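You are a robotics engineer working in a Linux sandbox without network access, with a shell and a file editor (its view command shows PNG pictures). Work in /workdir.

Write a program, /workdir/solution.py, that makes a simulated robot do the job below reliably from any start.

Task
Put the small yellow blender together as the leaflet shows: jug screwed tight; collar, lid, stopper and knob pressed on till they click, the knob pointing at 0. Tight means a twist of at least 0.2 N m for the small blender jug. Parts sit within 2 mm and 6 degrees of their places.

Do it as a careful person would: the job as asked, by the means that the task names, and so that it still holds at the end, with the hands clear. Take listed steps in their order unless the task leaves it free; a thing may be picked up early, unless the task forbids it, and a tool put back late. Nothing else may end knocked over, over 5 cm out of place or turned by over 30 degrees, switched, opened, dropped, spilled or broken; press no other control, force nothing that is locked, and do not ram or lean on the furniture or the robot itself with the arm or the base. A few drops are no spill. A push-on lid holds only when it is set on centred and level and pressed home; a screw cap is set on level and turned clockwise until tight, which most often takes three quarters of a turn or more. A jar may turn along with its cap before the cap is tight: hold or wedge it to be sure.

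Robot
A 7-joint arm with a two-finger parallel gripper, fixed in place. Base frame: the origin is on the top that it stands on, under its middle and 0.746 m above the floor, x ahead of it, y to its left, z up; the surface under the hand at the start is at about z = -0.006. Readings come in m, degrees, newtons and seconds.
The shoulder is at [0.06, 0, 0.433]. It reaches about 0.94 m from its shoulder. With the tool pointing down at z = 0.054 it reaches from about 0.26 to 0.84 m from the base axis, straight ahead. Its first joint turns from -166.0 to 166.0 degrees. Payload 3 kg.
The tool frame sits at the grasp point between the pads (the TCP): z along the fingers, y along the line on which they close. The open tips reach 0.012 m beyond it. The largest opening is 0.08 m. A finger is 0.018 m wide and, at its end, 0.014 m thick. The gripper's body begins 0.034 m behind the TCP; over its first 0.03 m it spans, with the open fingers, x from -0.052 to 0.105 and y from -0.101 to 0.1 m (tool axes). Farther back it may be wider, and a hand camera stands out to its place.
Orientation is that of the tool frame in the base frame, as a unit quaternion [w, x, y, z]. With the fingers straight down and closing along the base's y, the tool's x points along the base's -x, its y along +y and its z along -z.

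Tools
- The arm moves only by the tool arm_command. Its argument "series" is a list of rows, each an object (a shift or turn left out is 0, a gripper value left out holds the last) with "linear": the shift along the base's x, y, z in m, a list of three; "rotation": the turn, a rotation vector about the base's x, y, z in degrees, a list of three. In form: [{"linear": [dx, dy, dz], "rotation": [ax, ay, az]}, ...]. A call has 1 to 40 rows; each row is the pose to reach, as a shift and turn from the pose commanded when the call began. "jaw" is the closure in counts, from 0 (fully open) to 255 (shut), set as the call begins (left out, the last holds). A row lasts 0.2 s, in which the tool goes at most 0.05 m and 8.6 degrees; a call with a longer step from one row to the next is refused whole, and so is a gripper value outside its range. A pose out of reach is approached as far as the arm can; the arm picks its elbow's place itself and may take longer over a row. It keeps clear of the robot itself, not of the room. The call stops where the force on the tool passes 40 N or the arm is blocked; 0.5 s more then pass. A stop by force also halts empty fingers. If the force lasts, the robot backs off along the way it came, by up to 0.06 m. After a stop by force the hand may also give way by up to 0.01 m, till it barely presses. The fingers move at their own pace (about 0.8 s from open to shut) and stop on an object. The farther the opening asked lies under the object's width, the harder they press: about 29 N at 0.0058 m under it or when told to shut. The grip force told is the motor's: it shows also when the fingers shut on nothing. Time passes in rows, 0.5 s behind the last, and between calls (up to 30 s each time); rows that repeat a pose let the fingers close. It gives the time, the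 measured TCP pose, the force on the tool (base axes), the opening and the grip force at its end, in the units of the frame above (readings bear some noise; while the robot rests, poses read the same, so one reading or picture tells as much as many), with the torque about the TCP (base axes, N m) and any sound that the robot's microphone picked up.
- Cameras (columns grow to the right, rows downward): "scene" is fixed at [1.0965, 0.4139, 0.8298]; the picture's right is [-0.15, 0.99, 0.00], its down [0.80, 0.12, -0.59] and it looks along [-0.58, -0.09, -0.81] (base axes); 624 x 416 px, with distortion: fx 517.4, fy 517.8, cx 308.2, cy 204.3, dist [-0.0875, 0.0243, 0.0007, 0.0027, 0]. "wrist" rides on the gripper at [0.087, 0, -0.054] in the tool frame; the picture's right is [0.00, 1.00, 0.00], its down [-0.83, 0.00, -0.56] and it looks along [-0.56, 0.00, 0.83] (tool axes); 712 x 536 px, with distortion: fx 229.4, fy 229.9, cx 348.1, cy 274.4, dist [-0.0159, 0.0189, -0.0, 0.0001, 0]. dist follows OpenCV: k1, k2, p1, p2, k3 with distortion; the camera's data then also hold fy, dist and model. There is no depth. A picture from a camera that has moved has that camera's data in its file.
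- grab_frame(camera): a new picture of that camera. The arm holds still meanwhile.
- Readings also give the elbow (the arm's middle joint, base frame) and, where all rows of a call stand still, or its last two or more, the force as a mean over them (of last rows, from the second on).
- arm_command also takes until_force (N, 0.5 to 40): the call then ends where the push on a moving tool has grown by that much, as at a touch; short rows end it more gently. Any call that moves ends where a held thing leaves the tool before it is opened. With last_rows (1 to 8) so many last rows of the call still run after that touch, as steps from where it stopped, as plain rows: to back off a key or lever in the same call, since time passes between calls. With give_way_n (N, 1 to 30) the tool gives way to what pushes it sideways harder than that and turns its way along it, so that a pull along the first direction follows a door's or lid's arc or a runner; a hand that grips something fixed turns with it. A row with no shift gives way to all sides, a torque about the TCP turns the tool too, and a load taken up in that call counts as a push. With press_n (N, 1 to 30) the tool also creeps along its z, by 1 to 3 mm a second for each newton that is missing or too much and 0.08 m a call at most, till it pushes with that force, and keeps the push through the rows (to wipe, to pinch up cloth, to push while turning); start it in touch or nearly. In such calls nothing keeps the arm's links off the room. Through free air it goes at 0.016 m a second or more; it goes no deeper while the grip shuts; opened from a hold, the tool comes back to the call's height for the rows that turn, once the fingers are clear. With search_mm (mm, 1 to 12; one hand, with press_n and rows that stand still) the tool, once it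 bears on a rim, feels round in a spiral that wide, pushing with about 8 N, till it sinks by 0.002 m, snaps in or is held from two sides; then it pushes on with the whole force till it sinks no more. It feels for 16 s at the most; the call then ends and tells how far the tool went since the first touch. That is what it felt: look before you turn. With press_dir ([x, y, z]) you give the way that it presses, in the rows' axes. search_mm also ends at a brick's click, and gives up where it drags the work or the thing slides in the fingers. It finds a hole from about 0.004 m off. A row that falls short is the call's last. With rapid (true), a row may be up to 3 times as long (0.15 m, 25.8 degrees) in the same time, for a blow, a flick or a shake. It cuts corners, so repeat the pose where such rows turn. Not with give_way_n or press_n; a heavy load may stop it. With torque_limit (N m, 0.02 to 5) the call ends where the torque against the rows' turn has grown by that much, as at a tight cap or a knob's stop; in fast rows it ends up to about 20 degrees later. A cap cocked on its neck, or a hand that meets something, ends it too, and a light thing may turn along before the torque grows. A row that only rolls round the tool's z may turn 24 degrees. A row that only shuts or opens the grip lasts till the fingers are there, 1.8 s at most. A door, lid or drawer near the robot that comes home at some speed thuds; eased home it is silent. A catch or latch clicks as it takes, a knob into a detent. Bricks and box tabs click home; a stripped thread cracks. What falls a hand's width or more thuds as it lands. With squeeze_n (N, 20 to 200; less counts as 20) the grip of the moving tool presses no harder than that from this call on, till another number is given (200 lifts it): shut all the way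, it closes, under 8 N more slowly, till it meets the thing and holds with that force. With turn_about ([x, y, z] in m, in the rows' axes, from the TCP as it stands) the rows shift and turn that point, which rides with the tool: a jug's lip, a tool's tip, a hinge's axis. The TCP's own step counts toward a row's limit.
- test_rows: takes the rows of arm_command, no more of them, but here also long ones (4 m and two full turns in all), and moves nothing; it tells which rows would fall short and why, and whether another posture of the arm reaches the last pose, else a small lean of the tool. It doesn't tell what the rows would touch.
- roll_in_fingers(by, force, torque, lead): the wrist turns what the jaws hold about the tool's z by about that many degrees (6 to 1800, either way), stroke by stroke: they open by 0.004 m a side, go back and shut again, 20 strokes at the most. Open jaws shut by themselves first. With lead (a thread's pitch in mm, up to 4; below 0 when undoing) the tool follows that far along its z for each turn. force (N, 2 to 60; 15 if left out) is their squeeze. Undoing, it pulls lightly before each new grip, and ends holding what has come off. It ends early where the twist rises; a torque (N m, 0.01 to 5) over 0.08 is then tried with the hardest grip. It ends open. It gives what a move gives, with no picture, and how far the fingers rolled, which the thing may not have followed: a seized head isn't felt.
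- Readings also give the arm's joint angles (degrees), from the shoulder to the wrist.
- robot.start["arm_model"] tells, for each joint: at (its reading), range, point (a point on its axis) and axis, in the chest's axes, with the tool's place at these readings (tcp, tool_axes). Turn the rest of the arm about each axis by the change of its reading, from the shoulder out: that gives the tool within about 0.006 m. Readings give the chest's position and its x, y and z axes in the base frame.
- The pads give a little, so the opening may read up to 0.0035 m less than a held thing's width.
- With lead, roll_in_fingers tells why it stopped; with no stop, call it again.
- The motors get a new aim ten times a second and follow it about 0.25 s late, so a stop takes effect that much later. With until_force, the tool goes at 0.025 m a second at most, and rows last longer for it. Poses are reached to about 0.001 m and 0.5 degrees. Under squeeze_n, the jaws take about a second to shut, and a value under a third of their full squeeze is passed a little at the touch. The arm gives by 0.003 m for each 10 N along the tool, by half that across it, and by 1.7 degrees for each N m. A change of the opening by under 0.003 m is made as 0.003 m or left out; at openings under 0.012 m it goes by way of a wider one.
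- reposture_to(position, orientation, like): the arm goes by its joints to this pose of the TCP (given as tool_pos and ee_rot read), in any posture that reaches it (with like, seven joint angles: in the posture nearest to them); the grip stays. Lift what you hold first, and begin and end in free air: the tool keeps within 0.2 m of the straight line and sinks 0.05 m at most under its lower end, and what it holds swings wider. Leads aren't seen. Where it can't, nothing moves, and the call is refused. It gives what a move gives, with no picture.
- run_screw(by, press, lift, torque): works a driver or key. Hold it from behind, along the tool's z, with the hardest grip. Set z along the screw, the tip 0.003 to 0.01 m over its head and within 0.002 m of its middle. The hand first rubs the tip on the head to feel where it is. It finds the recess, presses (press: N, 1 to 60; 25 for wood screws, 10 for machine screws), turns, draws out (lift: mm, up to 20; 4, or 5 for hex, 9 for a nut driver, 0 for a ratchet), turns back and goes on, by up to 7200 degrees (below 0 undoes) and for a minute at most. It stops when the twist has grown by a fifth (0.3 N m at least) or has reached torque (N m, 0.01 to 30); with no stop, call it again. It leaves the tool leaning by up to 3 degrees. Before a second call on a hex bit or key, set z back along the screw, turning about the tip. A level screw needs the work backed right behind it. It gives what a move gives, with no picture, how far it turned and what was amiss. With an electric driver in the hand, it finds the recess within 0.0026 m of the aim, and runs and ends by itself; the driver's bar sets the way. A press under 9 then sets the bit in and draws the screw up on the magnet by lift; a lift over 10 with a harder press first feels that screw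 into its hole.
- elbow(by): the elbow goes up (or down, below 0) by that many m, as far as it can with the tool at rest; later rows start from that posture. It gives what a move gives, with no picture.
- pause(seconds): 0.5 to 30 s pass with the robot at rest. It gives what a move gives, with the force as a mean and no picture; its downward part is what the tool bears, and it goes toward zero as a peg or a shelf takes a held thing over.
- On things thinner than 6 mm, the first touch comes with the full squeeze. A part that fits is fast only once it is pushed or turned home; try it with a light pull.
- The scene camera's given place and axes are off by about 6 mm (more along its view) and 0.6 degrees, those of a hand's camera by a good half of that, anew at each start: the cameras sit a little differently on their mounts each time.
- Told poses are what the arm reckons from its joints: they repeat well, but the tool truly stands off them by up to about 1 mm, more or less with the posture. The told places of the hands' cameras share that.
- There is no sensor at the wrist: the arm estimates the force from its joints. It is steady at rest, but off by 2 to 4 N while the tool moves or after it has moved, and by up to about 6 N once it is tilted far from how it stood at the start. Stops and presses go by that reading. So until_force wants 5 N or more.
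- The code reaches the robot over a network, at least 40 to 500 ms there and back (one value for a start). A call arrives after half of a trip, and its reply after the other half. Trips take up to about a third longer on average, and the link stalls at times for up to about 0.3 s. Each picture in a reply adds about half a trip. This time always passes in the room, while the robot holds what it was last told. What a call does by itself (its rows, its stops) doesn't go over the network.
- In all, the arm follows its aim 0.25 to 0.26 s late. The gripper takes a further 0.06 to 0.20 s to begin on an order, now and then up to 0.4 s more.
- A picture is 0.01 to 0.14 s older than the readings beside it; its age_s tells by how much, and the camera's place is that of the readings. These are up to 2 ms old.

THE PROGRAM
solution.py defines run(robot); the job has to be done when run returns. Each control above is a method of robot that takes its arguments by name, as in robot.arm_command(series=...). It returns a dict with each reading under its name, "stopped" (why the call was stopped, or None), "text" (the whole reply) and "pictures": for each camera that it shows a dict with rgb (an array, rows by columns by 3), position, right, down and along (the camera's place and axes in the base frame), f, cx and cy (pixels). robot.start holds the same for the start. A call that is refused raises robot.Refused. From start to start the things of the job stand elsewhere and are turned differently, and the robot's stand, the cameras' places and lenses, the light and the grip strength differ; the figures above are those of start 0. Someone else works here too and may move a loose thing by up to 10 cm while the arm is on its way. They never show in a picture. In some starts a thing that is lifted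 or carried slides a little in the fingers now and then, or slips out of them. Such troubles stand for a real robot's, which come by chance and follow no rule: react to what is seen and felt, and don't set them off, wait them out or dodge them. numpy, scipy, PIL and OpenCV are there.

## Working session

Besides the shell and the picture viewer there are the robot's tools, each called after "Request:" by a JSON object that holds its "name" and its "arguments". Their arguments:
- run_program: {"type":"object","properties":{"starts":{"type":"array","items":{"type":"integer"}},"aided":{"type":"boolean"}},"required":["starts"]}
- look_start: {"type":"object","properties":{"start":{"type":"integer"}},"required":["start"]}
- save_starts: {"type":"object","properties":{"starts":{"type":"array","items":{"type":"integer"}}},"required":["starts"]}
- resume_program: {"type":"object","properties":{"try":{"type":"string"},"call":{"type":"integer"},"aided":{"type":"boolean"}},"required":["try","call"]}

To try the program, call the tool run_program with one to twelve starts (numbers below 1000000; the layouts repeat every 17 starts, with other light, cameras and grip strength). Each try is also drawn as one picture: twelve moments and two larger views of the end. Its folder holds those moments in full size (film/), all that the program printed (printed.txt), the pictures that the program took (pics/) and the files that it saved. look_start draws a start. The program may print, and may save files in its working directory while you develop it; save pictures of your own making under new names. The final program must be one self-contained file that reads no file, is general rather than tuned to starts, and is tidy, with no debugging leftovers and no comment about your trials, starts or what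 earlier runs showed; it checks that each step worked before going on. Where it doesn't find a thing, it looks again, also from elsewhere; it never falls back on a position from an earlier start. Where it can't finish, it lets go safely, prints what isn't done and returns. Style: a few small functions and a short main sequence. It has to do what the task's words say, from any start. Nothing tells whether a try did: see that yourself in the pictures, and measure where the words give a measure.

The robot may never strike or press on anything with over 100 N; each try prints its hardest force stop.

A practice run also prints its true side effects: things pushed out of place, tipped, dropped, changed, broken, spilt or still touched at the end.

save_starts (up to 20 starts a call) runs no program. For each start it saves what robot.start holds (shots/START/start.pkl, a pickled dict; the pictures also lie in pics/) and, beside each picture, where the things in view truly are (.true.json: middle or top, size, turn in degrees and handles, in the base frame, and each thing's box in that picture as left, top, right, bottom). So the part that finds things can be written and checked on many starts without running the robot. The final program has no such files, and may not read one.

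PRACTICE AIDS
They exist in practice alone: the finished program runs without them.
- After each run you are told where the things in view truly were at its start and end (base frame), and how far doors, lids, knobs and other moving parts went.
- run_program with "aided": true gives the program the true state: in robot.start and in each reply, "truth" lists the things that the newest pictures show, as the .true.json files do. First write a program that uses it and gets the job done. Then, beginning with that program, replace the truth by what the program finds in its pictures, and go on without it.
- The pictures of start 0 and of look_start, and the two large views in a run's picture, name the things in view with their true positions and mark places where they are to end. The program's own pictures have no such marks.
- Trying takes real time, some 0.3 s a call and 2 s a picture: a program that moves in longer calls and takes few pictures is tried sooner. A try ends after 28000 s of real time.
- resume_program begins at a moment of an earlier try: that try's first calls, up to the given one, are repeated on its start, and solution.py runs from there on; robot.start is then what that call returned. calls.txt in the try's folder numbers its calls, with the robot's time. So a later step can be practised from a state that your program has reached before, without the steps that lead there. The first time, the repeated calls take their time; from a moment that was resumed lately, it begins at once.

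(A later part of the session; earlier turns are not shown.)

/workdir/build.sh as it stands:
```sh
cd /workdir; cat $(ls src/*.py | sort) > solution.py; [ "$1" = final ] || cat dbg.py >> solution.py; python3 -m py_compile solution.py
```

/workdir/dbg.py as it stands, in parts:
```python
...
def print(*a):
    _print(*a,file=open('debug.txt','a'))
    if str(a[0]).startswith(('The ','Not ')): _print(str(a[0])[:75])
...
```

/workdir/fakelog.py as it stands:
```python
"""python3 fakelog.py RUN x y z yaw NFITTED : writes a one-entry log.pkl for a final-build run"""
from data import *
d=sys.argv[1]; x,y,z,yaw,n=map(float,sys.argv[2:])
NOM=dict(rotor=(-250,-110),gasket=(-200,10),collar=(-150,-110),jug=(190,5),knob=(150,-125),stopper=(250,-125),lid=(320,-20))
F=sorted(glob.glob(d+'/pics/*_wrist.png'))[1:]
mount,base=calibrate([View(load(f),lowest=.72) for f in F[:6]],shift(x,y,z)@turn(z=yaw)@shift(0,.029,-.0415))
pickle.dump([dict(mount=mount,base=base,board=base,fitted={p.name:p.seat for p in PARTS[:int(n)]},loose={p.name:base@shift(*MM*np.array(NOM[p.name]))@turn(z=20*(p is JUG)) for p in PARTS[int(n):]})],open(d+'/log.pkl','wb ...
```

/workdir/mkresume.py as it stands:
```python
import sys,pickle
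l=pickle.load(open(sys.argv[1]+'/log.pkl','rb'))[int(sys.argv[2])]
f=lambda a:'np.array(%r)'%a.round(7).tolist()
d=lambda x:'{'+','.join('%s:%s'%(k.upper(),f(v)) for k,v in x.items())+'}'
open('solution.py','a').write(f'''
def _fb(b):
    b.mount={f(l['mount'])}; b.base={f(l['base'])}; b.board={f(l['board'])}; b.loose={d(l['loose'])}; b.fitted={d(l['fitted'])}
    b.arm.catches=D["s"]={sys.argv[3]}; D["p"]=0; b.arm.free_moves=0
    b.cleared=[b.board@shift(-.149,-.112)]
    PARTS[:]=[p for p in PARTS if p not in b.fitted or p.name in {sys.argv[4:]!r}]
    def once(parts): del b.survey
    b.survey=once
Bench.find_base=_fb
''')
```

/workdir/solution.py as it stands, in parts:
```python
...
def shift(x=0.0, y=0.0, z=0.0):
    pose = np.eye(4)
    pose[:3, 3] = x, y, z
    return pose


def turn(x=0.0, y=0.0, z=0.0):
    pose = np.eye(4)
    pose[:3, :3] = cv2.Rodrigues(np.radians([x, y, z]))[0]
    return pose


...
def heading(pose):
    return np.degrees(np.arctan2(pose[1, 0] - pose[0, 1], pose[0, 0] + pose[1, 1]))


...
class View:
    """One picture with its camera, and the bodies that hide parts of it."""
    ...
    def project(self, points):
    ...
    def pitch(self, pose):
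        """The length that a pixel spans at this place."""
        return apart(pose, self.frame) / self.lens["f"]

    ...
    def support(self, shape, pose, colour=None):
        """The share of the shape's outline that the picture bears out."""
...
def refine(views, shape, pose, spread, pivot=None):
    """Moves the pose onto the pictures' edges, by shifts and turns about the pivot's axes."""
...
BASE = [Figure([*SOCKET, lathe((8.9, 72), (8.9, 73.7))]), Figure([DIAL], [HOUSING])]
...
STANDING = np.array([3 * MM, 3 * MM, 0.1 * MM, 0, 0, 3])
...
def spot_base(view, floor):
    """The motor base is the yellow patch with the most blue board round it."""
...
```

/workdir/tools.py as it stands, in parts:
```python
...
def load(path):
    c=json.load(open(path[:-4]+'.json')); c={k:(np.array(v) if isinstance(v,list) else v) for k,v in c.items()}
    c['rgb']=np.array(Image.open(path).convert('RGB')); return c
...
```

Request:
{"name": "run_program", "arguments": {"starts": [173,174,175,176,177,178,179,180,181,182,183,184]}}

```text
start 173: the program ran to its end; ended at 604 s after 278 calls; force stops 0; side effects: none; picture: runs/089_start173/film.png
truly, at the start (base frame, m): yellow motor base middle [0.478, 0.31, 0.047], turned 40.0 degrees; steel rotor middle [0.339, 0.087, 0.024], turned 40.0 degrees; rubber gasket middle [0.3, 0.211, 0.014], turned 40.0 degrees; screw collar middle [0.415, 0.151, 0.02], turned 52.0 degrees; small blender jug middle [0.591, 0.441, 0.063], turned 60.0 degrees; small jug lid middle [0.717, 0.523, 0.018], turned 40.0 degrees; white stopper middle [0.731, 0.398, 0.017], turned 40.0 degrees; speed knob middle [0.654, 0.333, 0.014], turned 90.0 degrees
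truly, at the end (base frame, m): yellow motor base middle [0.478, 0.31, 0.047], turned 40.0 degrees; steel rotor middle [0.46, 0.332, 0.097], turned 34.0 degrees; rubber gasket middle [0.46, 0.331, 0.091], turned 35.0 degrees; screw collar middle [0.459, 0.332, 0.092], turned 38.0 degrees; small blender jug middle [0.443, 0.319, 0.15], turned 40.0 degrees; small jug lid middle [0.459, 0.332, 0.213], turned 42.0 degrees; white stopper middle [0.459, 0.332, 0.229], turned 35.0 degrees; speed knob middle [0.516, 0.264, 0.054], turned 39.0 degrees; blue drying board middle [0.491, 0.294, 0.005], turned 40.0 degrees; small blender leaflet middle [0.264, 0.499, 0.128], turned 35.0 degrees
The collar: it has been moved

start 174: the program ran to its end; ended at 513 s after 255 calls; force stops 0; side effects: none; picture: runs/089_start174/film.png
truly, at the start (base frame, m): yellow motor base middle [0.46, 0.324, 0.044], turned 42.0 degrees; steel rotor middle [0.33, 0.095, 0.022], turned 42.0 degrees; rubber gasket middle [0.286, 0.218, 0.011], turned 42.0 degrees; screw collar middle [0.404, 0.163, 0.018], turned 54.0 degrees; small blender jug middle [0.568, 0.459, 0.06], turned 62.0 degrees; small jug lid middle [0.69, 0.546, 0.016], turned 42.0 degrees; white stopper middle [0.709, 0.422, 0.014], turned 42.0 degrees; speed knob middle [0.635, 0.354, 0.011], turned 92.0 degrees; blue drying board middle [0.474, 0.308, 0.002], turned 42.0 degrees
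truly, at the end (base frame, m): yellow motor base middle [0.46, 0.323, 0.044], turned 42.0 degrees; steel rotor middle [0.44, 0.345, 0.095], turned 38.0 degrees; rubber gasket middle [0.441, 0.344, 0.088], turned 38.0 degrees; screw collar middle [0.44, 0.345, 0.09], turned 40.0 degrees; small blender jug middle [0.425, 0.33, 0.148], turned 43.0 degrees; small jug lid middle [0.44, 0.345, 0.211], turned 40.0 degrees; white stopper middle [0.44, 0.345, 0.226], turned 23.0 degrees; speed knob middle [0.5, 0.279, 0.052], turned 42.0 degrees; blue drying board middle [0.474, 0.308, 0.002], turned 42.0 degrees

start 175: the program ran to its end; ended at 586 s after 286 calls; force stops 0; side effects: none; picture: runs/089_start175/film.png
truly, at the start (base frame, m): yellow motor base middle [0.436, 0.35, 0.042], turned 46.0 degrees; steel rotor middle [0.32, 0.114, 0.02], turned 46.0 degrees; rubber gasket middle [0.269, 0.234, 0.01], turned 46.0 degrees; screw collar middle [0.39, 0.186, 0.016], turned 58.0 degrees; small blender jug middle [0.535, 0.492, 0.058], turned 66.0 degrees; small jug lid middle [0.652, 0.587, 0.014], turned 46.0 degrees; white stopper middle [0.678, 0.463, 0.012], turned 46.0 degrees; speed knob middle [0.609, 0.392, 0.009], turned 96.0 degrees; small blender leaflet middle [0.207, 0.547, 0.123], turned 59.0 degrees; blue drying board middle [0.451, 0.336, 0.0], turned 46.0 degrees
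truly, at the end (base frame, m): yellow motor base middle [0.435, 0.35, 0.042], turned 44.0 degrees; steel rotor middle [0.414, 0.37, 0.093], turned 45.0 degrees; rubber gasket middle [0.415, 0.371, 0.087], turned 39.0 degrees; screw collar middle [0.414, 0.371, 0.088], turned 44.0 degrees; small blender jug middle [0.4, 0.356, 0.146], turned 46.0 degrees; small jug lid middle [0.414, 0.371, 0.209], turned 43.0 degrees; white stopper middle [0.414, 0.371, 0.225], turned 41.0 degrees; speed knob middle [0.477, 0.307, 0.05], turned 45.0 degrees; blue drying board middle [0.451, 0.336, 0.0], turned 46.0 degrees
The stopper: it has been moved
The stopper: stopped in row 19: the held thing left the tool; the commanded pose is now the measured one

start 176: the program ran to its end; ended at 532 s after 249 calls; force stops 0; side effects: none; picture: runs/089_start176/film.png
truly, at the start (base frame, m): yellow motor base middle [0.53, 0.189, 0.049], turned 30.0 degrees; steel rotor middle [0.354, -0.007, 0.026], turned 30.0 degrees; rubber gasket middle [0.337, 0.122, 0.016], turned 30.0 degrees; screw collar middle [0.441, 0.044, 0.022], turned 42.0 degrees; small blender jug middle [0.664, 0.298, 0.065], turned 50.0 degrees; small jug lid middle [0.802, 0.358, 0.02], turned 30.0 degrees; white stopper middle [0.794, 0.232, 0.019], turned 30.0 degrees; speed knob middle [0.708, 0.181, 0.016], turned 80.0 degrees; small blender leaflet middle [0.395, 0.418, 0.13], turned 26.0 degrees; blue drying board middle [0.54, 0.171, 0.007], turned 30.0 degrees
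truly, at the end (base frame, m): yellow motor base middle [0.526, 0.188, 0.049], turned 26.0 degrees; steel rotor middle [0.513, 0.214, 0.099], turned 25.0 degrees; rubber gasket middle [0.514, 0.214, 0.093], turned 25.0 degrees; screw collar middle [0.514, 0.214, 0.094], turned 24.0 degrees; small blender jug middle [0.495, 0.204, 0.153], turned 27.0 degrees; small jug lid middle [0.514, 0.214, 0.215], turned 24.0 degrees; white stopper middle [0.514, 0.214, 0.231], turned 26.0 degrees; speed knob middle [0.553, 0.134, 0.056], turned 26.0 degrees; blue drying board middle [0.54, 0.171, 0.007], turned 30.0 degrees; small blender leaflet middle [0.395, 0.418, 0.13], turned 26.0 degrees

start 177: the program ran to its end; ended at 825 s after 345 calls; force stops 0; side effects: none; picture: runs/089_start177/film.png
truly, at the start (base frame, m): yellow motor base middle [0.44, -0.34, 0.048], turned -31.0 degrees; steel rotor middle [0.184, -0.283, 0.025], turned -31.0 degrees; rubber gasket middle [0.288, -0.205, 0.015], turned -31.0 degrees; screw collar middle [0.27, -0.334, 0.021], turned -19.0 degrees; small blender jug middle [0.601, -0.404, 0.064], turned -11.0 degrees; small jug lid middle [0.72, -0.496, 0.019], turned -31.0 degrees; white stopper middle [0.607, -0.55, 0.018], turned -31.0 degrees; speed knob middle [0.521, -0.499, 0.015], turned 19.0 degrees; blue drying board middle [0.43, -0.358, 0.006], turned -31.0 degrees
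truly, at the end (base frame, m): yellow motor base middle [0.44, -0.34, 0.048], turned -32.0 degrees; steel rotor middle [0.456, -0.314, 0.098], turned -34.0 degrees; rubber gasket middle [0.455, -0.316, 0.092], turned -34.0 degrees; screw collar middle [0.455, -0.315, 0.093], turned -34.0 degrees; small blender jug middle [0.438, -0.304, 0.151], turned -34.0 degrees; small jug lid middle [0.455, -0.315, 0.214], turned -14.0 degrees; white stopper middle [0.455, -0.315, 0.23], turned -30.0 degrees; speed knob middle [0.408, -0.39, 0.055], turned -31.0 degrees; blue drying board middle [0.43, -0.358, 0.006], turned -31.0 degrees; small blender leaflet middle [0.557, -0.075, 0.129], turned -43.0 degrees
The collar: it has been moved
The collar: stopped in row 13: the held thing left the tool; the commanded pose is now the measured one

start 178: the program ran to its end; ended at 585 s after 301 calls; force stops 0; side effects: none; picture: runs/089_start178/film.png
truly, at the start (base frame, m): yellow motor base middle [0.433, 0.366, 0.043], turned 49.0 degrees; steel rotor middle [0.329, 0.125, 0.021], turned 49.0 degrees; rubber gasket middle [0.272, 0.242, 0.01], turned 49.0 degrees; screw collar middle [0.395, 0.2, 0.017], turned 61.0 degrees; small blender jug middle [0.525, 0.512, 0.059], turned 69.0 degrees; small jug lid middle [0.638, 0.612, 0.015], turned 49.0 degrees; white stopper middle [0.67, 0.49, 0.013], turned 49.0 degrees; speed knob middle [0.604, 0.415, 0.01], turned 99.0 degrees; blue drying board middle [0.449, 0.352, 0.001], turned 49.0 degrees
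truly, at the end (base frame, m): yellow motor base middle [0.432, 0.366, 0.043], turned 48.0 degrees; steel rotor middle [0.411, 0.385, 0.094], turned 65.0 degrees; rubber gasket middle [0.411, 0.384, 0.087], turned 47.0 degrees; screw collar middle [0.411, 0.385, 0.089], turned 49.0 degrees; small blender jug middle [0.397, 0.369, 0.147], turned 49.0 degrees; small jug lid middle [0.411, 0.385, 0.21], turned 76.0 degrees; white stopper middle [0.411, 0.385, 0.225], turned 52.0 degrees; speed knob middle [0.477, 0.325, 0.051], turned 48.0 degrees; blue drying board middle [0.449, 0.352, 0.001], turned 49.0 degrees
The rotor: stopped in row 15: the held thing left the tool; the commanded pose is now the measured one

start 179: the program ran to its end; ended at 615 s after 277 calls; force stops 0; side effects: none; picture: runs/089_start179/film.png
truly, at the start (base frame, m): yellow motor base middle [0.416, 0.386, 0.05], turned 53.0 degrees; steel rotor middle [0.329, 0.138, 0.028], turned 53.0 degrees; rubber gasket middle [0.264, 0.251, 0.017], turned 53.0 degrees; screw collar middle [0.39, 0.218, 0.024], turned 65.0 degrees; small blender jug middle [0.499, 0.538, 0.066], turned 73.0 degrees; small jug lid middle [0.604, 0.646, 0.022], turned 53.0 degrees; white stopper middle [0.644, 0.527, 0.02], turned 53.0 degrees; speed knob middle [0.584, 0.447, 0.017], turned 103.0 degrees; blue drying board middle [0.433, 0.374, 0.008], turned 53.0 degrees; small blender leaflet middle [0.215, 0.583, 0.131], turned 57.0 degrees
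truly, at the end (base frame, m): yellow motor base middle [0.416, 0.385, 0.05], turned 52.0 degrees; steel rotor middle [0.393, 0.402, 0.101], turned 57.0 degrees; rubber gasket middle [0.393, 0.402, 0.094], turned 55.0 degrees; screw collar middle [0.393, 0.403, 0.096], turned 50.0 degrees; small blender jug middle [0.388, 0.383, 0.154], turned 76.0 degrees; small jug lid middle [0.393, 0.403, 0.217], turned 73.0 degrees; white stopper middle [0.393, 0.403, 0.232], turned 40.0 degrees; speed knob middle [0.463, 0.348, 0.058], turned 53.0 degrees; blue drying board middle [0.433, 0.373, 0.008], turned 53.0 degrees; small blender leaflet middle [0.215, 0.583, 0.131], turned 57.0 degrees
The stopper: stopped in row 5: the held thing left the tool; the commanded pose is now the measured one

start 180: the program ran to its end; ended at 297 s after 134 calls; force stops 0; side effects: none; picture: runs/089_start180/film.png
truly, at the start (base frame, m): yellow motor base middle [0.497, 0.294, 0.046], turned 39.0 degrees; steel rotor middle [0.353, 0.074, 0.023], turned 39.0 degrees; rubber gasket middle [0.317, 0.199, 0.013], turned 39.0 degrees; screw collar middle [0.431, 0.137, 0.019], turned 51.0 degrees; small blender jug middle [0.613, 0.422, 0.062], turned 59.0 degrees; small jug lid middle [0.741, 0.502, 0.017], turned 39.0 degrees; white stopper middle [0.752, 0.376, 0.016], turned 39.0 degrees; speed knob middle [0.674, 0.313, 0.013], turned 89.0 degrees; small blender leaflet middle [0.314, 0.535, 0.127], turned 46.0 degrees; blue drying board middle [0.511, 0.278, 0.004], turned 39.0 degrees
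truly, at the end (base frame, m): yellow motor base middle [0.497, 0.294, 0.046], turned 39.0 degrees; steel rotor middle [0.48, 0.317, 0.096], turned 33.0 degrees; rubber gasket middle [0.452, 0.302, 0.098], turned 93.0 degrees; screw collar middle [0.479, 0.317, 0.091], turned 39.0 degrees; small blender jug middle [0.613, 0.422, 0.062], turned 59.0 degrees; small jug lid middle [0.741, 0.502, 0.017], turned 39.0 degrees; white stopper middle [0.752, 0.376, 0.016], turned 39.0 degrees; speed knob middle [0.674, 0.313, 0.013], turned 89.0 degrees; blue drying board middle [0.511, 0.278, 0.004], turned 39.0 degrees; small blender leaflet middle [0.314, 0.535, 0.127], turned 46.0 degrees
The collar: stopped in row 6: the held thing left the tool; the commanded pose is now the measured one
The gasket: stopped in row 19: the held thing left the tool; the commanded pose is now the measured one
Not done: gasket, jug, lid, stopper, knob (the gasket is not to be seen)

start 181: the program ran to its end; ended at 544 s after 259 calls; force stops 0; side effects: none; picture: runs/089_start181/film.png
truly, at the start (base frame, m): yellow motor base middle [0.532, 0.242, 0.042], turned 29.0 degrees; steel rotor middle [0.354, 0.048, 0.02], turned 29.0 degrees; rubber gasket middle [0.339, 0.177, 0.009], turned 29.0 degrees; screw collar middle [0.441, 0.097, 0.016], turned 41.0 degrees; small blender jug middle [0.668, 0.349, 0.058], turned 49.0 degrees; small jug lid middle [0.807, 0.406, 0.014], turned 29.0 degrees; white stopper middle [0.797, 0.281, 0.012], turned 29.0 degrees; speed knob middle [0.71, 0.232, 0.009], turned 79.0 degrees; blue drying board middle [0.543, 0.223, 0.0], turned 29.0 degrees; small blender leaflet middle [0.382, 0.466, 0.123], turned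 32.0 degrees
truly, at the end (base frame, m): yellow motor base middle [0.532, 0.241, 0.042], turned 28.0 degrees; steel rotor middle [0.518, 0.267, 0.093], turned 26.0 degrees; rubber gasket middle [0.518, 0.267, 0.086], turned 31.0 degrees; screw collar middle [0.518, 0.266, 0.088], turned 26.0 degrees; small blender jug middle [0.5, 0.257, 0.146], turned 26.0 degrees; small jug lid middle [0.518, 0.266, 0.209], turned 27.0 degrees; white stopper middle [0.518, 0.266, 0.224], turned 27.0 degrees; speed knob middle [0.56, 0.188, 0.05], turned 28.0 degrees; blue drying board middle [0.543, 0.223, 0.0], turned 29.0 degrees; small blender leaflet middle [0.382, 0.466, 0.123], turned 32.0 degrees

start 182: the program ran to its end; ended at 37 s after 19 calls; force stops 0; side effects: none; picture: runs/089_start182/film.png
truly, at the start (base frame, m): yellow motor base middle [0.42, 0.381, 0.049], turned 50.0 degrees; steel rotor middle [0.321, 0.137, 0.026], turned 50.0 degrees; rubber gasket middle [0.261, 0.253, 0.016], turned 50.0 degrees; screw collar middle [0.385, 0.214, 0.022], turned 62.0 degrees; small blender jug middle [0.509, 0.529, 0.065], turned 70.0 degrees; small jug lid middle [0.619, 0.631, 0.02], turned 50.0 degrees; white stopper middle [0.654, 0.51, 0.019], turned 50.0 degrees; speed knob middle [0.59, 0.434, 0.016], turned 100.0 degrees; blue drying board middle [0.436, 0.367, 0.007], turned 50.0 degrees
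truly, at the end (base frame, m): 
Not done: collar, rotor, gasket, jug, lid, stopper, knob (the motor base is not to be seen)

start 183: the program ran to its end; ended at 660 s after 280 calls; force stops 0; side effects: none; picture: runs/089_start183/film.png
truly, at the start (base frame, m): yellow motor base middle [0.43, -0.362, 0.044], turned -31.0 degrees; steel rotor middle [0.174, -0.303, 0.021], turned -31.0 degrees; rubber gasket middle [0.278, -0.226, 0.011], turned -31.0 degrees; screw collar middle [0.259, -0.354, 0.017], turned -19.0 degrees; small blender jug middle [0.59, -0.427, 0.06], turned -11.0 degrees; small jug lid middle [0.709, -0.519, 0.015], turned -31.0 degrees; white stopper middle [0.595, -0.573, 0.014], turned -31.0 degrees; speed knob middle [0.509, -0.521, 0.011], turned 19.0 degrees; blue drying board middle [0.419, -0.38, 0.002], turned -31.0 degrees
truly, at the end (base frame, m): yellow motor base middle [0.429, -0.362, 0.044], turned -32.0 degrees; steel rotor middle [0.445, -0.337, 0.094], turned -32.0 degrees; rubber gasket middle [0.444, -0.337, 0.088], turned -31.0 degrees; screw collar middle [0.445, -0.337, 0.089], turned -33.0 degrees; small blender jug middle [0.427, -0.326, 0.148], turned -31.0 degrees; small jug lid middle [0.445, -0.337, 0.21], turned -36.0 degrees; white stopper middle [0.445, -0.337, 0.226], turned -24.0 degrees; speed knob middle [0.398, -0.413, 0.051], turned -33.0 degrees; blue drying board middle [0.419, -0.38, 0.002], turned -31.0 degrees
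The collar: stopped in row 4: the held thing left the tool; the commanded pose is now the measured one

start 184: the program ran to its end; ended at 977 s after 290 calls; force stops 0; side effects: none; picture: runs/089_start184/film.png
truly, at the start (base frame, m): yellow motor base middle [0.535, 0.23, 0.051], turned 33.0 degrees; steel rotor middle [0.369, 0.026, 0.028], turned 33.0 degrees; rubber gasket middle [0.346, 0.153, 0.018], turned 33.0 degrees; screw collar middle [0.453, 0.08, 0.024], turned 45.0 degrees; small blender jug middle [0.663, 0.346, 0.067], turned 53.0 degrees; small jug lid middle [0.798, 0.412, 0.022], turned 33.0 degrees; white stopper middle [0.796, 0.286, 0.021], turned 33.0 degrees; speed knob middle [0.713, 0.231, 0.018], turned 83.0 degrees; blue drying board middle [0.546, 0.212, 0.009], turned 33.0 degrees; small blender leaflet middle [0.371, 0.479, 0.132], turned 34.0 degrees
truly, at the end (base frame, m): yellow motor base middle [0.532, 0.228, 0.051], turned 30.0 degrees; steel rotor middle [0.518, 0.252, 0.101], turned 31.0 degrees; rubber gasket middle [0.518, 0.252, 0.095], turned 30.0 degrees; screw collar middle [0.518, 0.253, 0.096], turned 28.0 degrees; small blender jug middle [0.5, 0.243, 0.154], turned 28.0 degrees; small jug lid middle [0.518, 0.253, 0.217], turned 49.0 degrees; white stopper middle [0.518, 0.253, 0.233], turned 35.0 degrees; speed knob middle [0.562, 0.176, 0.058], turned 30.0 degrees; blue drying board middle [0.546, 0.212, 0.009], turned 33.0 degrees
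```

```bash
cd /workdir && ls runs/089_start182/pics/*.png | xargs -n1 basename | tr '\n' ' '; cat data.py | head -20; sed -n '/^def spot_base/,/^def [a-z_]*(/p' solution.py | head -40; python3 - <<'E'
import cv2,glob,numpy as np
F=sorted(glob.glob('/workdir/runs/089_start182/pics/*.png'))
I=[cv2.resize(cv2.imread(f),(356,268)) for f in F[2:]]
while len(I)%4: I.append(I[0]*0)
cv2.imwrite('/workdir/m182.png',np.vstack([np.hstack(I[i:i+4]) for i in range(0,len(I),4)]))
E
```

```text
000_scene.png 000_wrist.png 002_scene.png 004_wrist.png 007_scene.png 008_wrist.png 011_wrist.png 013_scene.png 014_wrist.png 016_wrist.png 019_scene.png 020_wrist.png import glob,pickle,numpy as np,sys,time
from tools import load,montage,above,look_at
for f in sorted(glob.glob('src/[a-z]_*.py')): exec(compile(open(f).read(),f,'exec'))
np.set_printoptions(precision=2,suppress=True,linewidth=220)
MID=dict(base=(0,-.029,.0415),collar=(0,0,.015),rotor=(0,0,.018),gasket=(0,0,.0018),jug=(-.0195,0,.0575),lid=(0,0,.013),stopper=(0,0,.0115),knob=(0,0,.0085))
def true_pose(t,n): return shift(*t['centre'])@turn(z=t['yaw'])@shift(*(-np.array(MID[n])))
def run_log(d):
    L=pickle.load(open(d+'/log.pkl','rb')); F=sorted(glob.glob(d+'/pics/*_wrist.png'))[1:]
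    for l,f in zip(L,F): l['file']=f
    return L
def draw(v,shape,pose,size=110,zoom=3,gamma=.6):
    p,n=v.outline(shape,pose); u=v.project(apply(pose,p)); m=v.project(apply(pose,np.vstack([*shape.bodies,*shape.marks]))); m=(m.min(0)+m.max(0))/2
    M=np.array([[zoom,0,zoom*(size/2-m[0])],[0,zoom,zoom*(size/2-m[1])]]); im=cv2.warpAffine((255*(v.lens['rgb']/255.)**gamma).astype(np.uint8),M,(int(size*zoom),)*2,flags=cv2.INTER_CUBIC)
    if len(u):
        c=v.edges(u,n,1.25)[1]
        for q,w in zip(u@M[:,:2].T+M[:,2],c): cv2.circle(im,(int(q[0]*4),int(q[1]*4)),4,(0,255,0) if w>.5 else (255,0,255),-1,cv2.LINE_AA,2)
    return im
def draw(v,shape,pose,size=110,zoom=3,gamma=.6):
    p,n=v.outline(shape,pose); u=v.project(apply(pose,p)); m=v.project(apply(pose,np.vstack([b for f in shape for b in f.bodies]))); m=np.clip(m,0,[712,536])
    if size is None: size=1.25*np.ptp(m,axis=0).max(); zoom=zoom/size
def spot_base(view, floor):
    """The motor base is the yellow patch with the most blue board round it."""
    yellow = patches(view.colours["yellow"], 200)
    if not yellow:
        return 0.0, None
    patch = max(yellow, key=lambda p: (cv2.dilate(p.astype(np.uint8), np.ones((13, 13))) * view.colours["blue"]).sum())
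    middle = at_height(shift(*view.on_level(centre_of(patch), floor + 0.045)), floor)
    step = 1.2 * view.pitch(middle)
    return best(view.match(BASE, slid(middle @ turn(z=yaw) @ shift(y=0.012), 0.03, step)) for yaw in range(0, 360, 3))


def calibrate(views, base):
```

View /workdir/m182.png

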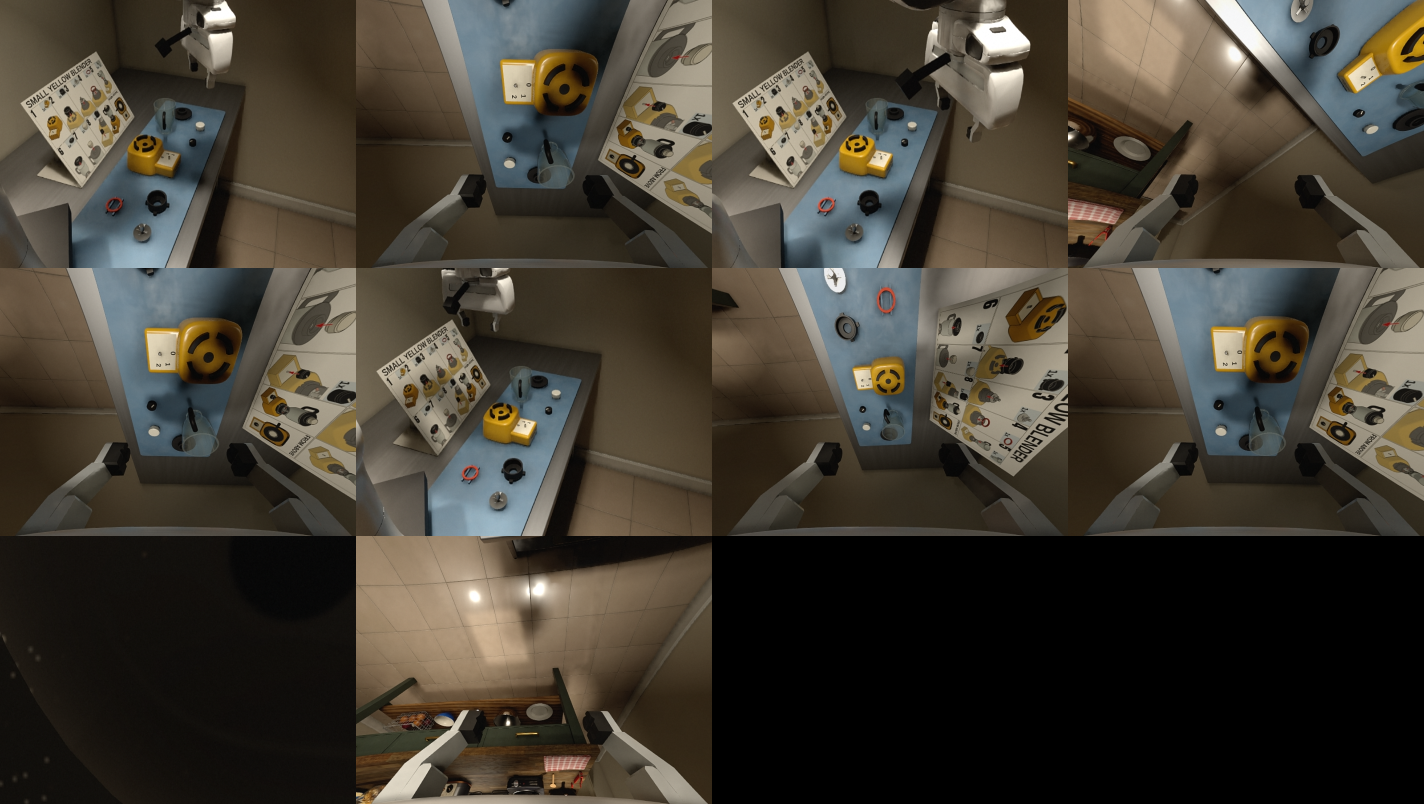

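```bash
cd /workdir && sed -n '/^class View/,/^def refine/p' solution.py | grep -v '^$' | head -120; python3 - <<'E'
from data import *
T=shift(.42,.381,.049)@turn(z=50)@shift(0,.029,-.0415)
for n in ('002_scene','004_wrist','011_wrist','014_wrist','016_wrist'):
    v=View(load(f'runs/089_start182/pics/{n}.png'),lowest=.72 if 'wr' in n else 1)
    s,p=spot_base(v,.004); q=refine([v],BASE,p,STANDING)
    print(n,round(s,2),(p-T)[:3,3]*1000,round(heading(p)),'refined',(q-T)[:3,3]*1000,round(heading(q)),round(v.support(BASE,q),2),[round(spot_base(v,z)[0],2) for z in (-.008,-.002,.01,.016)])
E
```

```text
class View:
    """One picture with its camera, and the bodies that hide parts of it."""
    def __init__(self, picture, mount=np.eye(4), hiding=(), lowest=np.inf):
        self.lens = picture
        self.told = shift(*picture["position"])
        self.told[:3, :3] = np.transpose([picture["right"], picture["down"], picture["along"]])
        self.frame = self.told @ mount
        self.hiding = [Hull(self.project(body)) for body in hiding]
        self.rgb = cv2.GaussianBlur(picture["rgb"].astype(np.float32), (0, 0), 0.7)
        self.limit = [self.rgb.shape[1] - 5, min(self.rgb.shape[0] - 5, picture["cy"] + lowest * picture["f"])]
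        self.tones = self.rgb @ np.float32([[0.33, 0.33, 0.33], [-1, 0, 1], [-0.4, 0.8, -0.4]]).T
    @cached_property
    def grain(self):
        """Per pixel the doubled angle of its edge as a vector, of length 1 for a clear edge."""
        gx, gy = (cv2.Sobel(self.tones, -1, *order, scale=0.125) for order in ((1, 0), (0, 1)))
        xx, yy, xy = (gx * gx).sum(2), (gy * gy).sum(2), (gx * gy).sum(2)
        power = xx + yy
        level = power + cv2.GaussianBlur(power, (0, 0), 3) + (1.0 + 0.015 * self.tones[..., 0]) ** 2
        return cv2.GaussianBlur(1.5 * np.dstack([xx - yy, 2 * xy]) / level[..., None], (0, 0), 0.8)
    @cached_property
    def colours(self):
        """Masks by colour. The light may be bluish, so only what is about as blue as the board near it is blue."""
        red, green, blue = np.log(self.rgb + 8).transpose(2, 0, 1)
        bluest = cv2.dilate(cv2.GaussianBlur(blue - red, (0, 0), 1.5), np.ones((17, 17)))
        masks = dict(blue=blue - red > np.maximum(bluest - 0.13, 0.15), red=red - green > 0.6,
                     yellow=(green - blue > 0.6) & (red - green < 0.6))
        masks["plain"] = ~np.any(list(masks.values()), 0)
        return {name: mask.astype(np.float32) for name, mask in masks.items()}
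    def project(self, points):
        local = (points - self.frame[:3, 3]) @ self.frame[:3, :3]
        depth = np.maximum(local[..., 2], 0.005)
        x, y = np.clip(local[..., 0] / depth, -2, 2), np.clip(local[..., 1] / depth, -2, 2)
        k1, k2, p1, p2, k3 = self.lens.get("dist", np.zeros(5))
        rr = x * x + y * y
        gain = 1 + rr * (k1 + rr * (k2 + rr * k3))
        u = x * gain + 2 * p1 * x * y + p2 * (rr + 2 * x * x)
        v = y * gain + 2 * p2 * x * y + p1 * (rr + 2 * y * y)
        return np.stack([self.lens["f"] * u + self.lens["cx"],
                         self.lens.get("fy", self.lens["f"]) * v + self.lens["cy"]], -1)
    def on_level(self, pixel, z):
        """The point at height z that shows at this pixel."""
        ray = self.frame[:3, :3] @ [pixel[0] - self.lens["cx"], pixel[1] - self.lens["cy"], self.lens["f"]]
        rough = self.frame[:2, 3] + ray[:2] * (z - self.frame[2, 3]) / ray[2]
        return np.r_[least_squares(lambda xy: self.project(np.r_[xy, z]) - pixel, rough).x, z]
    def pitch(self, pose):
        """The length that a pixel spans at this place."""
        return apart(pose, self.frame) / self.lens["f"]
    def shows(self, pixels):
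        shown = (pixels > 5).all(-1) & (pixels < self.limit).all(-1)
        for hull in self.hiding:
            shown &= hull.distance(pixels) > 3
        return shown
    def outline(self, shape, pose, spacing=3.0):
        """Points on the visible outline, in the part's frame, with their normals in the picture."""
        found = []
        for figure in shape:
            hulls = [Hull(self.project(apply(pose, body))) for body in [*figure.bodies, *figure.behind]]
            least = max(8, 20 // len(figure.bodies))
            walks = [hull.walk(body, spacing, least) for hull, body in zip(hulls, figure.bodies)]
            owners = np.repeat(np.arange(len(walks)), [len(points) for points, _ in walks])
            points, normals = map(np.vstack, zip(*walks))
            pixels = self.project(apply(pose, points))
            shown = self.shows(pixels)
            for i, hull in enumerate(hulls):
                shown &= (owners == i) | (hull.distance(pixels) > 0.3)
            found.append((points[shown], normals[shown]))
        return tuple(map(np.vstack, zip(*found)))
    def edges(self, pixels, normals, reach):
        """For each point, how far along its normal the best edge lies and how clear it is (0 to 1)."""
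        steps = np.arange(-reach - 2.5, reach + 2.6, 0.25)
        lines = pixels[:, None] + steps[:, None] * normals[:, None]
        across = normals[:, None, ::-1] * [1, -1]
        tones = sum(sample(self.tones, lines + k * across) for k in (-1, 0, 1)) / 3
        slope = 4 * np.linalg.norm(gaussian_filter1d(tones, 2, axis=1, order=1), axis=2)
        before, here, after = slope[:, 9:-11], slope[:, 10:-10], slope[:, 11:-9]
        sharp = here - 0.5 * (slope[:, :-20] + slope[:, 20:])
        peaks = np.maximum(sharp, 0) * (here > before) * (here >= after)
        best = np.arange(len(pixels)), (peaks * np.exp(-(steps[10:-10] / reach) ** 2)).argmax(1)
        fine = 0.125 * (before - after)[best] / np.minimum((before - 2 * here + after)[best], -1e-6)
        clear = peaks[best] ** 2 / (peaks[best] ** 2 + (1.0 + 0.012 * tones[..., 0].mean(1)) ** 2)
        return steps[10:-10][best[1]] + np.clip(fine, -0.2, 0.2), clear
    def support(self, shape, pose, colour=None):
        """The share of the shape's outline that the picture bears out."""
        points, normals = self.outline(shape, pose)
        if len(points) < 10:
            return 0.0
        pixels = self.project(apply(pose, points))
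        within = sample(self.colours[colour], (pixels - 2.5 * normals)[None])[0] if colour else 1
        return (self.edges(pixels, normals, 1.25)[1] * within).mean()
    def match(self, shape, poses, colour=None):
        """The best of poses that lie near to each other, with its score; colour is that within the outline."""
        points, normals = self.outline(shape, poses[len(poses) // 2], 4.0)
        if len(points) < 10:
            return 0.0, poses[0]
        pixels = self.project(points @ poses[:, :3, :3].transpose(0, 2, 1) + poses[:, None, :3, 3])
        doubled = np.c_[normals[:, 0] ** 2 - normals[:, 1] ** 2, 2 * normals.prod(1)]
        scores = (sample(self.grain, pixels) * doubled).sum((1, 2)) / (len(points) + 5)
        if colour:
            scores *= 0.4 + 0.6 * sample(self.colours[colour], pixels - 2 * normals).mean(1)
        return scores.max(), poses[scores.argmax()].copy()
def edge_gaps(view, shape, pose, reach):
    """Finds the outline's edges and gives a function that tells how far another pose misses them."""
    points, normals = view.outline(shape, pose)
    if not len(points):
        return lambda other: np.zeros(0)
    pixels = view.project(apply(pose, points))
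    offsets, clear = view.edges(pixels, normals, reach)
    return lambda other: clear * (((view.project(apply(other, points)) - pixels) * normals).sum(1) - offsets)
def solve(gaps, spread, scale):
    """The most likely parameters, each expected to lie within its spread."""
    def residuals(x):
        r = gaps(x * spread) / scale
        return np.r_[np.sign(r) * np.sqrt(np.log1p(r * r)), x]
    return least_squares(residuals, np.zeros(len(spread)), method="lm", xtol=1e-3, ftol=1e-4).x * spread
def refine(views, shape, pose, spread, pivot=None):
002_scene 0.62 [ -5.33 -19.59  -3.5 ] 51 refined [ -5.38 -19.09  -3.53] 51 0.98 [np.float64(0.63), np.float64(0.63), np.float64(0.59), np.float64(0.55)]
004_wrist 0.36 [-7.64  0.66 -3.5 ] 48 refined [-8.78  0.53 -3.38] 49 0.36 [np.float64(0.26), np.float64(0.28), np.float64(0.51), np.float64(0.66)]
011_wrist 0.36 [-9.89 -0.11 -3.5 ] 51 refined [-11.31   0.06  -3.37] 52 0.34 [np.float64(0.26), np.float64(0.28), np.float64(0.52), np.float64(0.66)]
014_wrist 0.62 [-5.41  0.38 -3.5 ] 51 refined [-6.   1.2 -3.4] 49 0.87 [np.float64(0.47), np.float64(0.54), np.float64(0.69), np.float64(0.72)]
016_wrist 0.36 [-11.01  -0.25  -3.5 ] 51 refined [-11.17  -0.56  -3.41] 50 0.33 [np.float64(0.27), np.float64(0.28), np.float64(0.52), np.float64(0.67)]
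```

```bash
cd /workdir && sed -n '/^def calibrate/,/^def [a-bd-z]/p' solution.py | head -30; sed -n '150,175p' runs/089_start179/calls.txt | awk '{printf "%s:%s%s ",$1,$2,($4=="grab_frame"?"G":"")}'; echo;  grep grab runs/089_start179/calls.txt | awk '{printf "%s:%s ",$1,$2}'; echo; grep grab runs/089_start180/calls.txt | awk '{printf "%s:%s ",$1,$2}'; python3 - <<'E'
from data import *
F=sorted(glob.glob('runs/089_start180/pics/*_wrist.png'))
I=[]
for f in F[-12:]:
    v=View(load(f)); m=v.project(np.array([.465,.31,.098])); s=.11/v.pitch(shift(.465,.31,.098))
    if not(0<m[0]<712 and 0<m[1]<400): continue
    z=300/s; I.append(cv2.warpAffine((255*(v.lens['rgb']/255.)**.6).astype(np.uint8),np.array([[z,0,z*(s/2-m[0])],[0,z,z*(s/2-m[1])]]),(300,300),flags=cv2.INTER_CUBIC))
I=I[:1]+I[-3:]
cv2.imwrite('m180.png',np.hstack(I)[...,::-1])
E
```

```text
def calibrate(views, base):
    """Fits the hand camera's mount and the motor base's pose to views from several sides."""
    seen = [refine([view], BASE, view.match(BASE, slid(base, 0.02, 0.7 * MM))[1], UPRIGHT) for view in views]
    spread = np.array([0.01, 0.01, 0.01, 0, 0, 3, *[0.004] * 3, *[0.4] * 3])
    for reach, scale in ((2.0, 3.0), (2.0, 0.7), (1.25, 0.4)):
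        finders = [edge_gaps(view, BASE, pose, reach) for view, pose in zip(views, seen)]
        mount = inverse(views[0].told) @ views[0].frame

        def gaps(x):
            for view in views:
                view.frame = view.told @ mount @ twist(x[6:])
            return np.concatenate([finder(base @ twist(x[:6])) for finder in finders])
        x = solve(gaps, spread, scale)
        gaps(x)
        base = base @ twist(x[:6])
        seen = [base] * len(views)
    return mount @ twist(x[6:]), base


def along_pointer(view, knob):
150:345.0G 151:349.7 152:350.0G 153:355.9 154:357.8 155:358.1G 156:360.4 157:364.8 158:365.0G 159:369.7 160:374.9 161:376.9 162:381.0 163:381.4G 164:383.4 165:385.8 166:386.1G 167:387.5 168:390.1 169:391.9 170:393.4 171:395.0 172:401.5 173:401.7G 174:404.7 175:407.1 
2:1.3 4:5.5 7:15.1 9:18.1 11:23.4 14:31.0 16:35.1 18:39.7 20:48.6 22:55.5 25:62.5 32:76.3 36:83.7 52:114.5 54:119.7 57:125.8 64:140.3 71:157.4 73:162.0 76:167.2 83:180.5 90:193.0 92:195.6 94:199.7 97:214.2 105:231.5 109:241.8 116:260.6 128:300.5 150:345.0 152:350.0 155:358.1 158:365.0 163:381.4 166:386.1 173:401.7 178:410.8 195:442.5 197:447.8 200:454.1 209:470.6 211:476.5 214:483.1 221:498.9 238:531.3 240:536.6 242:541.0 245:547.1 252:561.5 259:581.8 273:607.7 275:609.9 
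2:1.4 4:5.3 7:14.1 9:16.3 11:21.0 14:27.9 16:31.3 18:35.5 20:43.8 22:50.8 24:58.2 27:68.9 30:81.8 32:88.8 34:96.8 37:107.2 40:113.3 49:126.9 51:131.3 54:137.7 61:149.6 78:177.5 80:182.1 83:187.0 90:199.8 97:214.4 99:218.3 102:222.7 111:237.6 113:242.0 115:248.0 117:252.6 119:257.4 122:265.2 125:275.2 127:280.0 129:285.1 132:292.8 
```

View /workdir/m180.png

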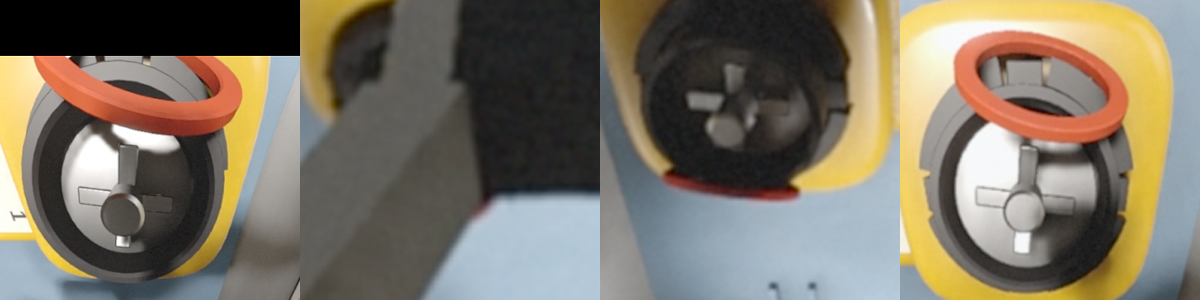

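```bash
cd /workdir && sed -n '/^# -* finding things/,/^def spot_base/p' solution.py | grep -v '^$'; sed -n '/^def spot(/,/^# ------/p' solution.py | grep -v '^$'; grep -n -A1 "^GASKET = \|^ROTOR = \|^COLLAR = " solution.py; cat dbg.py | cut -c1-220
python3 fakelog.py runs/089_start179 .416 .386 .050 53 4 && bash build.sh && python3 mkresume.py runs/089_start179 0 1 jug && echo 'PARTS[:]=[JUG]' >> solution.py
```

```text
# ---------------------------------------------------------------- finding things
LEVEL = np.array([3 * MM, 3 * MM, 0, 0, 0, 3])
STANDING = np.array([3 * MM, 3 * MM, 0.1 * MM, 0, 0, 3])
HELD = np.array([0.03 * MM, MM, 0.08 * MM, 0, 0, 0.5])
SLID = np.array([MM, MM, MM, 1, 2, 1])
UPRIGHT = np.array([3 * MM, 3 * MM, 3 * MM, 0, 0, 3])
LYING = np.array([3 * MM, 3 * MM, 0.3 * MM, 1, 1, 3])
def patches(mask, least):
    count, labels, stats, _ = cv2.connectedComponentsWithStats(mask.astype(np.uint8))
    return [labels == i for i in range(1, count) if stats[i, cv2.CC_STAT_AREA] >= least]
def centre_of(mask):
    return np.argwhere(mask).mean(0)[::-1]
def spot_base(view, floor):
def spot(view, part, places, free=lambda pose: True):
    """How well the part shows round any of the places, and its pose there."""
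    tops = [(place, raised(place, part.height)) for place in places]
    rough = [view.match(part.shape[:1], slid(place, 0.02, 1.2 * view.pitch(top)), part.colour) for place, top in tops
             if view.shows(view.project(top[:3, 3])) and np.hypot(*(top - view.frame)[:2, 3]) < 0.26]
    likely = [pose for _, pose in sorted(rough, key=lambda entry: -entry[0]) if free(pose)]
    return best(pin_down(view, part, pose) for pose in likely[:3])
def spot_tipped(view, part, places, free):
    """The same for a part that lies on its side or its top."""
    outlined = replace(part, shape=part.shape[-1:]) if part is JUG else part
    for step in (10 if part is JUG else 30, 5):
        poses = [part.laid(place, tip, yaw) for tip in part.tips for yaw in range(0, 360, step if tip < 180 else 360)
                 for place in places]
        score, pose = spot(view, outlined, poses, free)
        if not score:
            return score, pose
        places = [at_height(pose @ shift(z=part.height / 2), places[0][2, 3])]
    for _ in range(2 if tilt(pose) < 170 else 0):
        pose = refine([view], part.shape, pose, LYING)
    return view.support(outlined.shape[:1], pose, part.colour), pose
def lies_tipped(view, part, upright, tipped):
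    """Decides between two fits, each a score and a pose. Knob and stopper have much the same outline either way up."""
    if tipped[0] < 0.5:
        return False
    if part is KNOB and upright[0] > SEEN:
        return view.support([POINTER], upright[1]) < 0.5
    if part is STOPPER and tilt(tipped[1]) > 170:
        return view.support([PLUG_FOOT], tipped[1]) > 0.55
    return tipped[0] > upright[0] + 0.15
def squashed(shape, grip, share):
    squash = grip @ np.diag([1, share, 1, 1]) @ inverse(grip)
    return [Figure([apply(squash, body) for body in figure.bodies]) for figure in shape]
def pose_in_hand(view, part, tool, grip, opening):
    """The held part's pose: near to where it was gripped, unless another pose fits clearly better."""
    shape = squashed(part.shape, grip, opening / part.width) if part is LID else part.shape
    ticks = np.arange(-0.008, 0.008, 0.0006)
    slides = np.array([shift(x, y, z + 0.005) for x in ticks for y in (-MM, 0, MM) for z in ticks])
    rough = [view.match(shape, tool @ slides @ turn(roll, pitch) @ inverse(grip))
             for pitch in range(-16, 17, 2) for roll in ((-2, 0, 2) if part.wall else (0,))]
    def fitted(pose, spread):
        if part is COLLAR:
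            pose = max((pose @ turn(z=yaw) for yaw in range(-15, 16)),
                       key=lambda turned: view.match(part.cue, turned[None])[0])
        pose = refine([view], shape, pose, spread, tool)
        return view.support(shape, pose), pose
    near = fitted(tool @ inverse(grip), HELD * [1, 1, 1, 0, 0, not part.wall])
    far = best(fitted(pose, SLID) for _, pose in sorted(rough, key=lambda entry: entry[0])[-3:])
    return far[1] if part is JUG or far[0] > 1.35 * near[0] else near[1]
# ---------------------------------------------------------------- the workplace
546:COLLAR = Part("collar", [LUGGED, Figure([lathe((25.9, 29.8))])], shift(z=0.072), entry=0.011, hold=0.013, width=0.0585,
547-              cue=[LUGGED], period=90, push=0.04, tips=(90, 180), waist=0.018, yaws=np.arange(7.5, 360, 15))
548:ROTOR = Part("rotor", [SPINDLE], shift(z=0.074), entry=0.028, hold=0.024, width=0.011, rest=0.001,
549-             proud=0.0005, tips=(127,), waist=0.009, leans=(0, -8, 8))
550:GASKET = Part("gasket", [RING], shift(z=0.084), entry=0.027, hold=0.0, width=0.0063, colour="red", wall=0.0217,
551-              rest=0.007, slack=0.01, proud=0.0265, leans=(0,))


# ======== debug
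import pickle, time as _time
np.set_printoptions(precision=2,suppress=True,linewidth=200)
_print=print
def print(*a):
    _print(*a,file=open('debug.txt','a'))
    if str(a[0]).startswith(('The ','Not ')): _print(str(a[0])[:75])
MID=dict(base=(0,-.029,.0415),collar=(0,0,.015),rotor=(0,0,.018),gasket=(0,0,.0018),jug=(-.0195,0,.0575),lid=(0,0,.013),stopper=(0,0,.0115),knob=(0,0,.0085))
D=dict(T={},log=[],B=None)
def _six(d): return np.r_[d[:3,3]*1e3,turn_between(np.eye(4),d)]
def _true(n): t=D['T'][n]; return shift(*t['centre'])@turn(z=t['yaw'])@shift(*(-np.array(MID[n])))
def _wrap(owner,name,after):
    get=(lambda:getattr(owner,name)) if owner else (lambda:globals()[name]); f=get()
    def g(*a,**k):
        r=f(*a,**k); after(r,*a,**k); return r
    setattr(owner,name,g) if owner else globals().__setitem__(name,g)
def _init(r,b,robot):
    D['B']=b; grab=robot.grab_frame
    class R:
        def __getattr__(s,k): return getattr(robot,k)
        def grab_frame(s,camera):
            r=grab(camera=camera)
            for t in r.get('truth',[]): D['T'][t['name'].split()[-1]]=t
            if camera=='wrist':
                import sys; f=sys._getframe(); tags=[]; part=None
                while f: tags.append(f.f_code.co_name); part=part or f.f_locals.get('part'); f=f.f_back
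                D['log'].append(dict(tag=[t for t in tags if t not in('g','grab_frame','look','look_down_on')][0],part=part and part.name,truth=dict(D['T']),tool=b.arm.pose,opening=b.arm.opening,mount=b.mount,base=b.base
                pickle.dump(D['log'],open('log.pkl','wb'))
            return r
    b.robot=R()
_wrap(Bench,'__init__',_init)
def _h(): return 1e3*(D['B'].arm.pose[2,3]-D['B'].base[2,3])
def _t(): return '[%d #%d]'%(D['B'].arm.reading['time_s'],len(D['log'])-1)
def _picked(r,b,part):
    D['grip']=r[0]; u=b.arm.pose@hand(0); print(_t(),part.name.upper(),'yaw %d lean %d open %.4f F %.0f'%(wrap(heading(u)-heading(b.board)),tilt(u),b.arm.opening,b.arm.reading['grip_force']),'dz %.1f'%(1e3*(b.loose[part]
_wrap(None,'pick_up',_picked)
_wrap(None,'grip_as_seen',lambda r,b,part,grip:print('  in hand',((inverse(r)-inverse(grip))[:3,3]*1e3),turn_between(inverse(grip),inverse(r)),b.arm.opening,*(['TRUE',((np.array(D['T'][part.name]['centre'])-apply(b.arm.p
_wrap(Arm,'feel',lambda r,a,goal,*x,**k:r and print('  touch h %.1f short %.1f'%(_h(),1e3*(a.pose-goal)[2,3]),(a.pose-goal)[:2,3]*1e3))
_wrap(Arm,'press',lambda r,a,f,*x,**k:print('  press',f,k or '','h %.1f'%_h(),(a.force@turn(z=bearing(a.pose))[:3,:3]).round(1),(a.reading['stopped'] or '')[18:60]))
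def _cmd(r,a,rows,**k):
    h=str(a.reading.get('heard')); D['s']=D.get('s',0)+h.count('snap'); D['p']=D.get('p',0)+h.count('pop')
    if "40 N" in (r or "") or "blocked" in (r or ""): print("    HARD",r[:120],a.reading["time_s"])
    if a.reading.get('heard'): print('    heard',a.reading['heard'],'t',a.reading['time_s'],'rows',len(rows),[x for x in k if x not in('press_dir','turn_about')])
_wrap(Arm,'command',_cmd)
_wrap(None,'jug_on_base',lambda r,b:print('  jug on base',_six(inverse(b.base@JUG.seat)@r)[[0,1,2,5]],'base',_six(inverse(b.board)@b.base)[[0,1,5]]))
_wrap(None,'spread_in_jug',lambda r,b,j:(D.update(tw=[]),print('  rim',b.arm.opening,b.arm.reading['ft_force'],round(wrist_roll(b.arm.pose)))))
_wrap(Arm,'travel',lambda r,a,*x,**k:D.setdefault('tw',[]).append(a.reading['torque'][2]))
_wrap(None,'turn_jug',lambda r,b:print('   stroke',round(b.wound),np.array(D['tw']),b.arm.force))
def _ins(r,view,part,places,free=None):
    import sys
    if sys._getframe(2).f_code.co_name not in('check_seated','find_on_base','settle_gasket','<genexpr>'): return
    b=D['B']
    if r[1] is None: return print('  inspect none')
    print('  inspect %.2f'%r[0],_six(inverse(b.base@part.seat)@r[1])[[0,1,5]],'base',_six(inverse(b.board)@b.base)[[0,1,5]])
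_wrap(None,'spot',_ins)
_wrap(Bench,'spot',lambda r,b,v,part,pl,thorough=True:thorough and r[1] is not None and print('  spot',_t(),part.name,'%.2f'%r[0],(inverse(b.board)@r[1])[:3,3]*1e3,round(tilt(r[1]))))
def _end(r,arm):
    b=D['B']; b.robot.grab_frame(camera='wrist'); b.robot.grab_frame(camera='scene'); _print('catches',D['s']-D['p'],'pops',D['p'])
_wrap(None,'withdraw',_end)
_wrap(Arm,'feel',lambda r,a,goal,*x,**k:r and apart(a.pose,goal)>.009 and print('   far touch',a.reading['stopped'][:150],a.force,a.reading['joint angles'] if 'joint angles' in a.reading else ''))
_wrap(None,'take_hold',lambda r,a,part:print('  hold',a.opening,a.reading['grip_force'],round(tilt(a.pose@hand(0)))))
```

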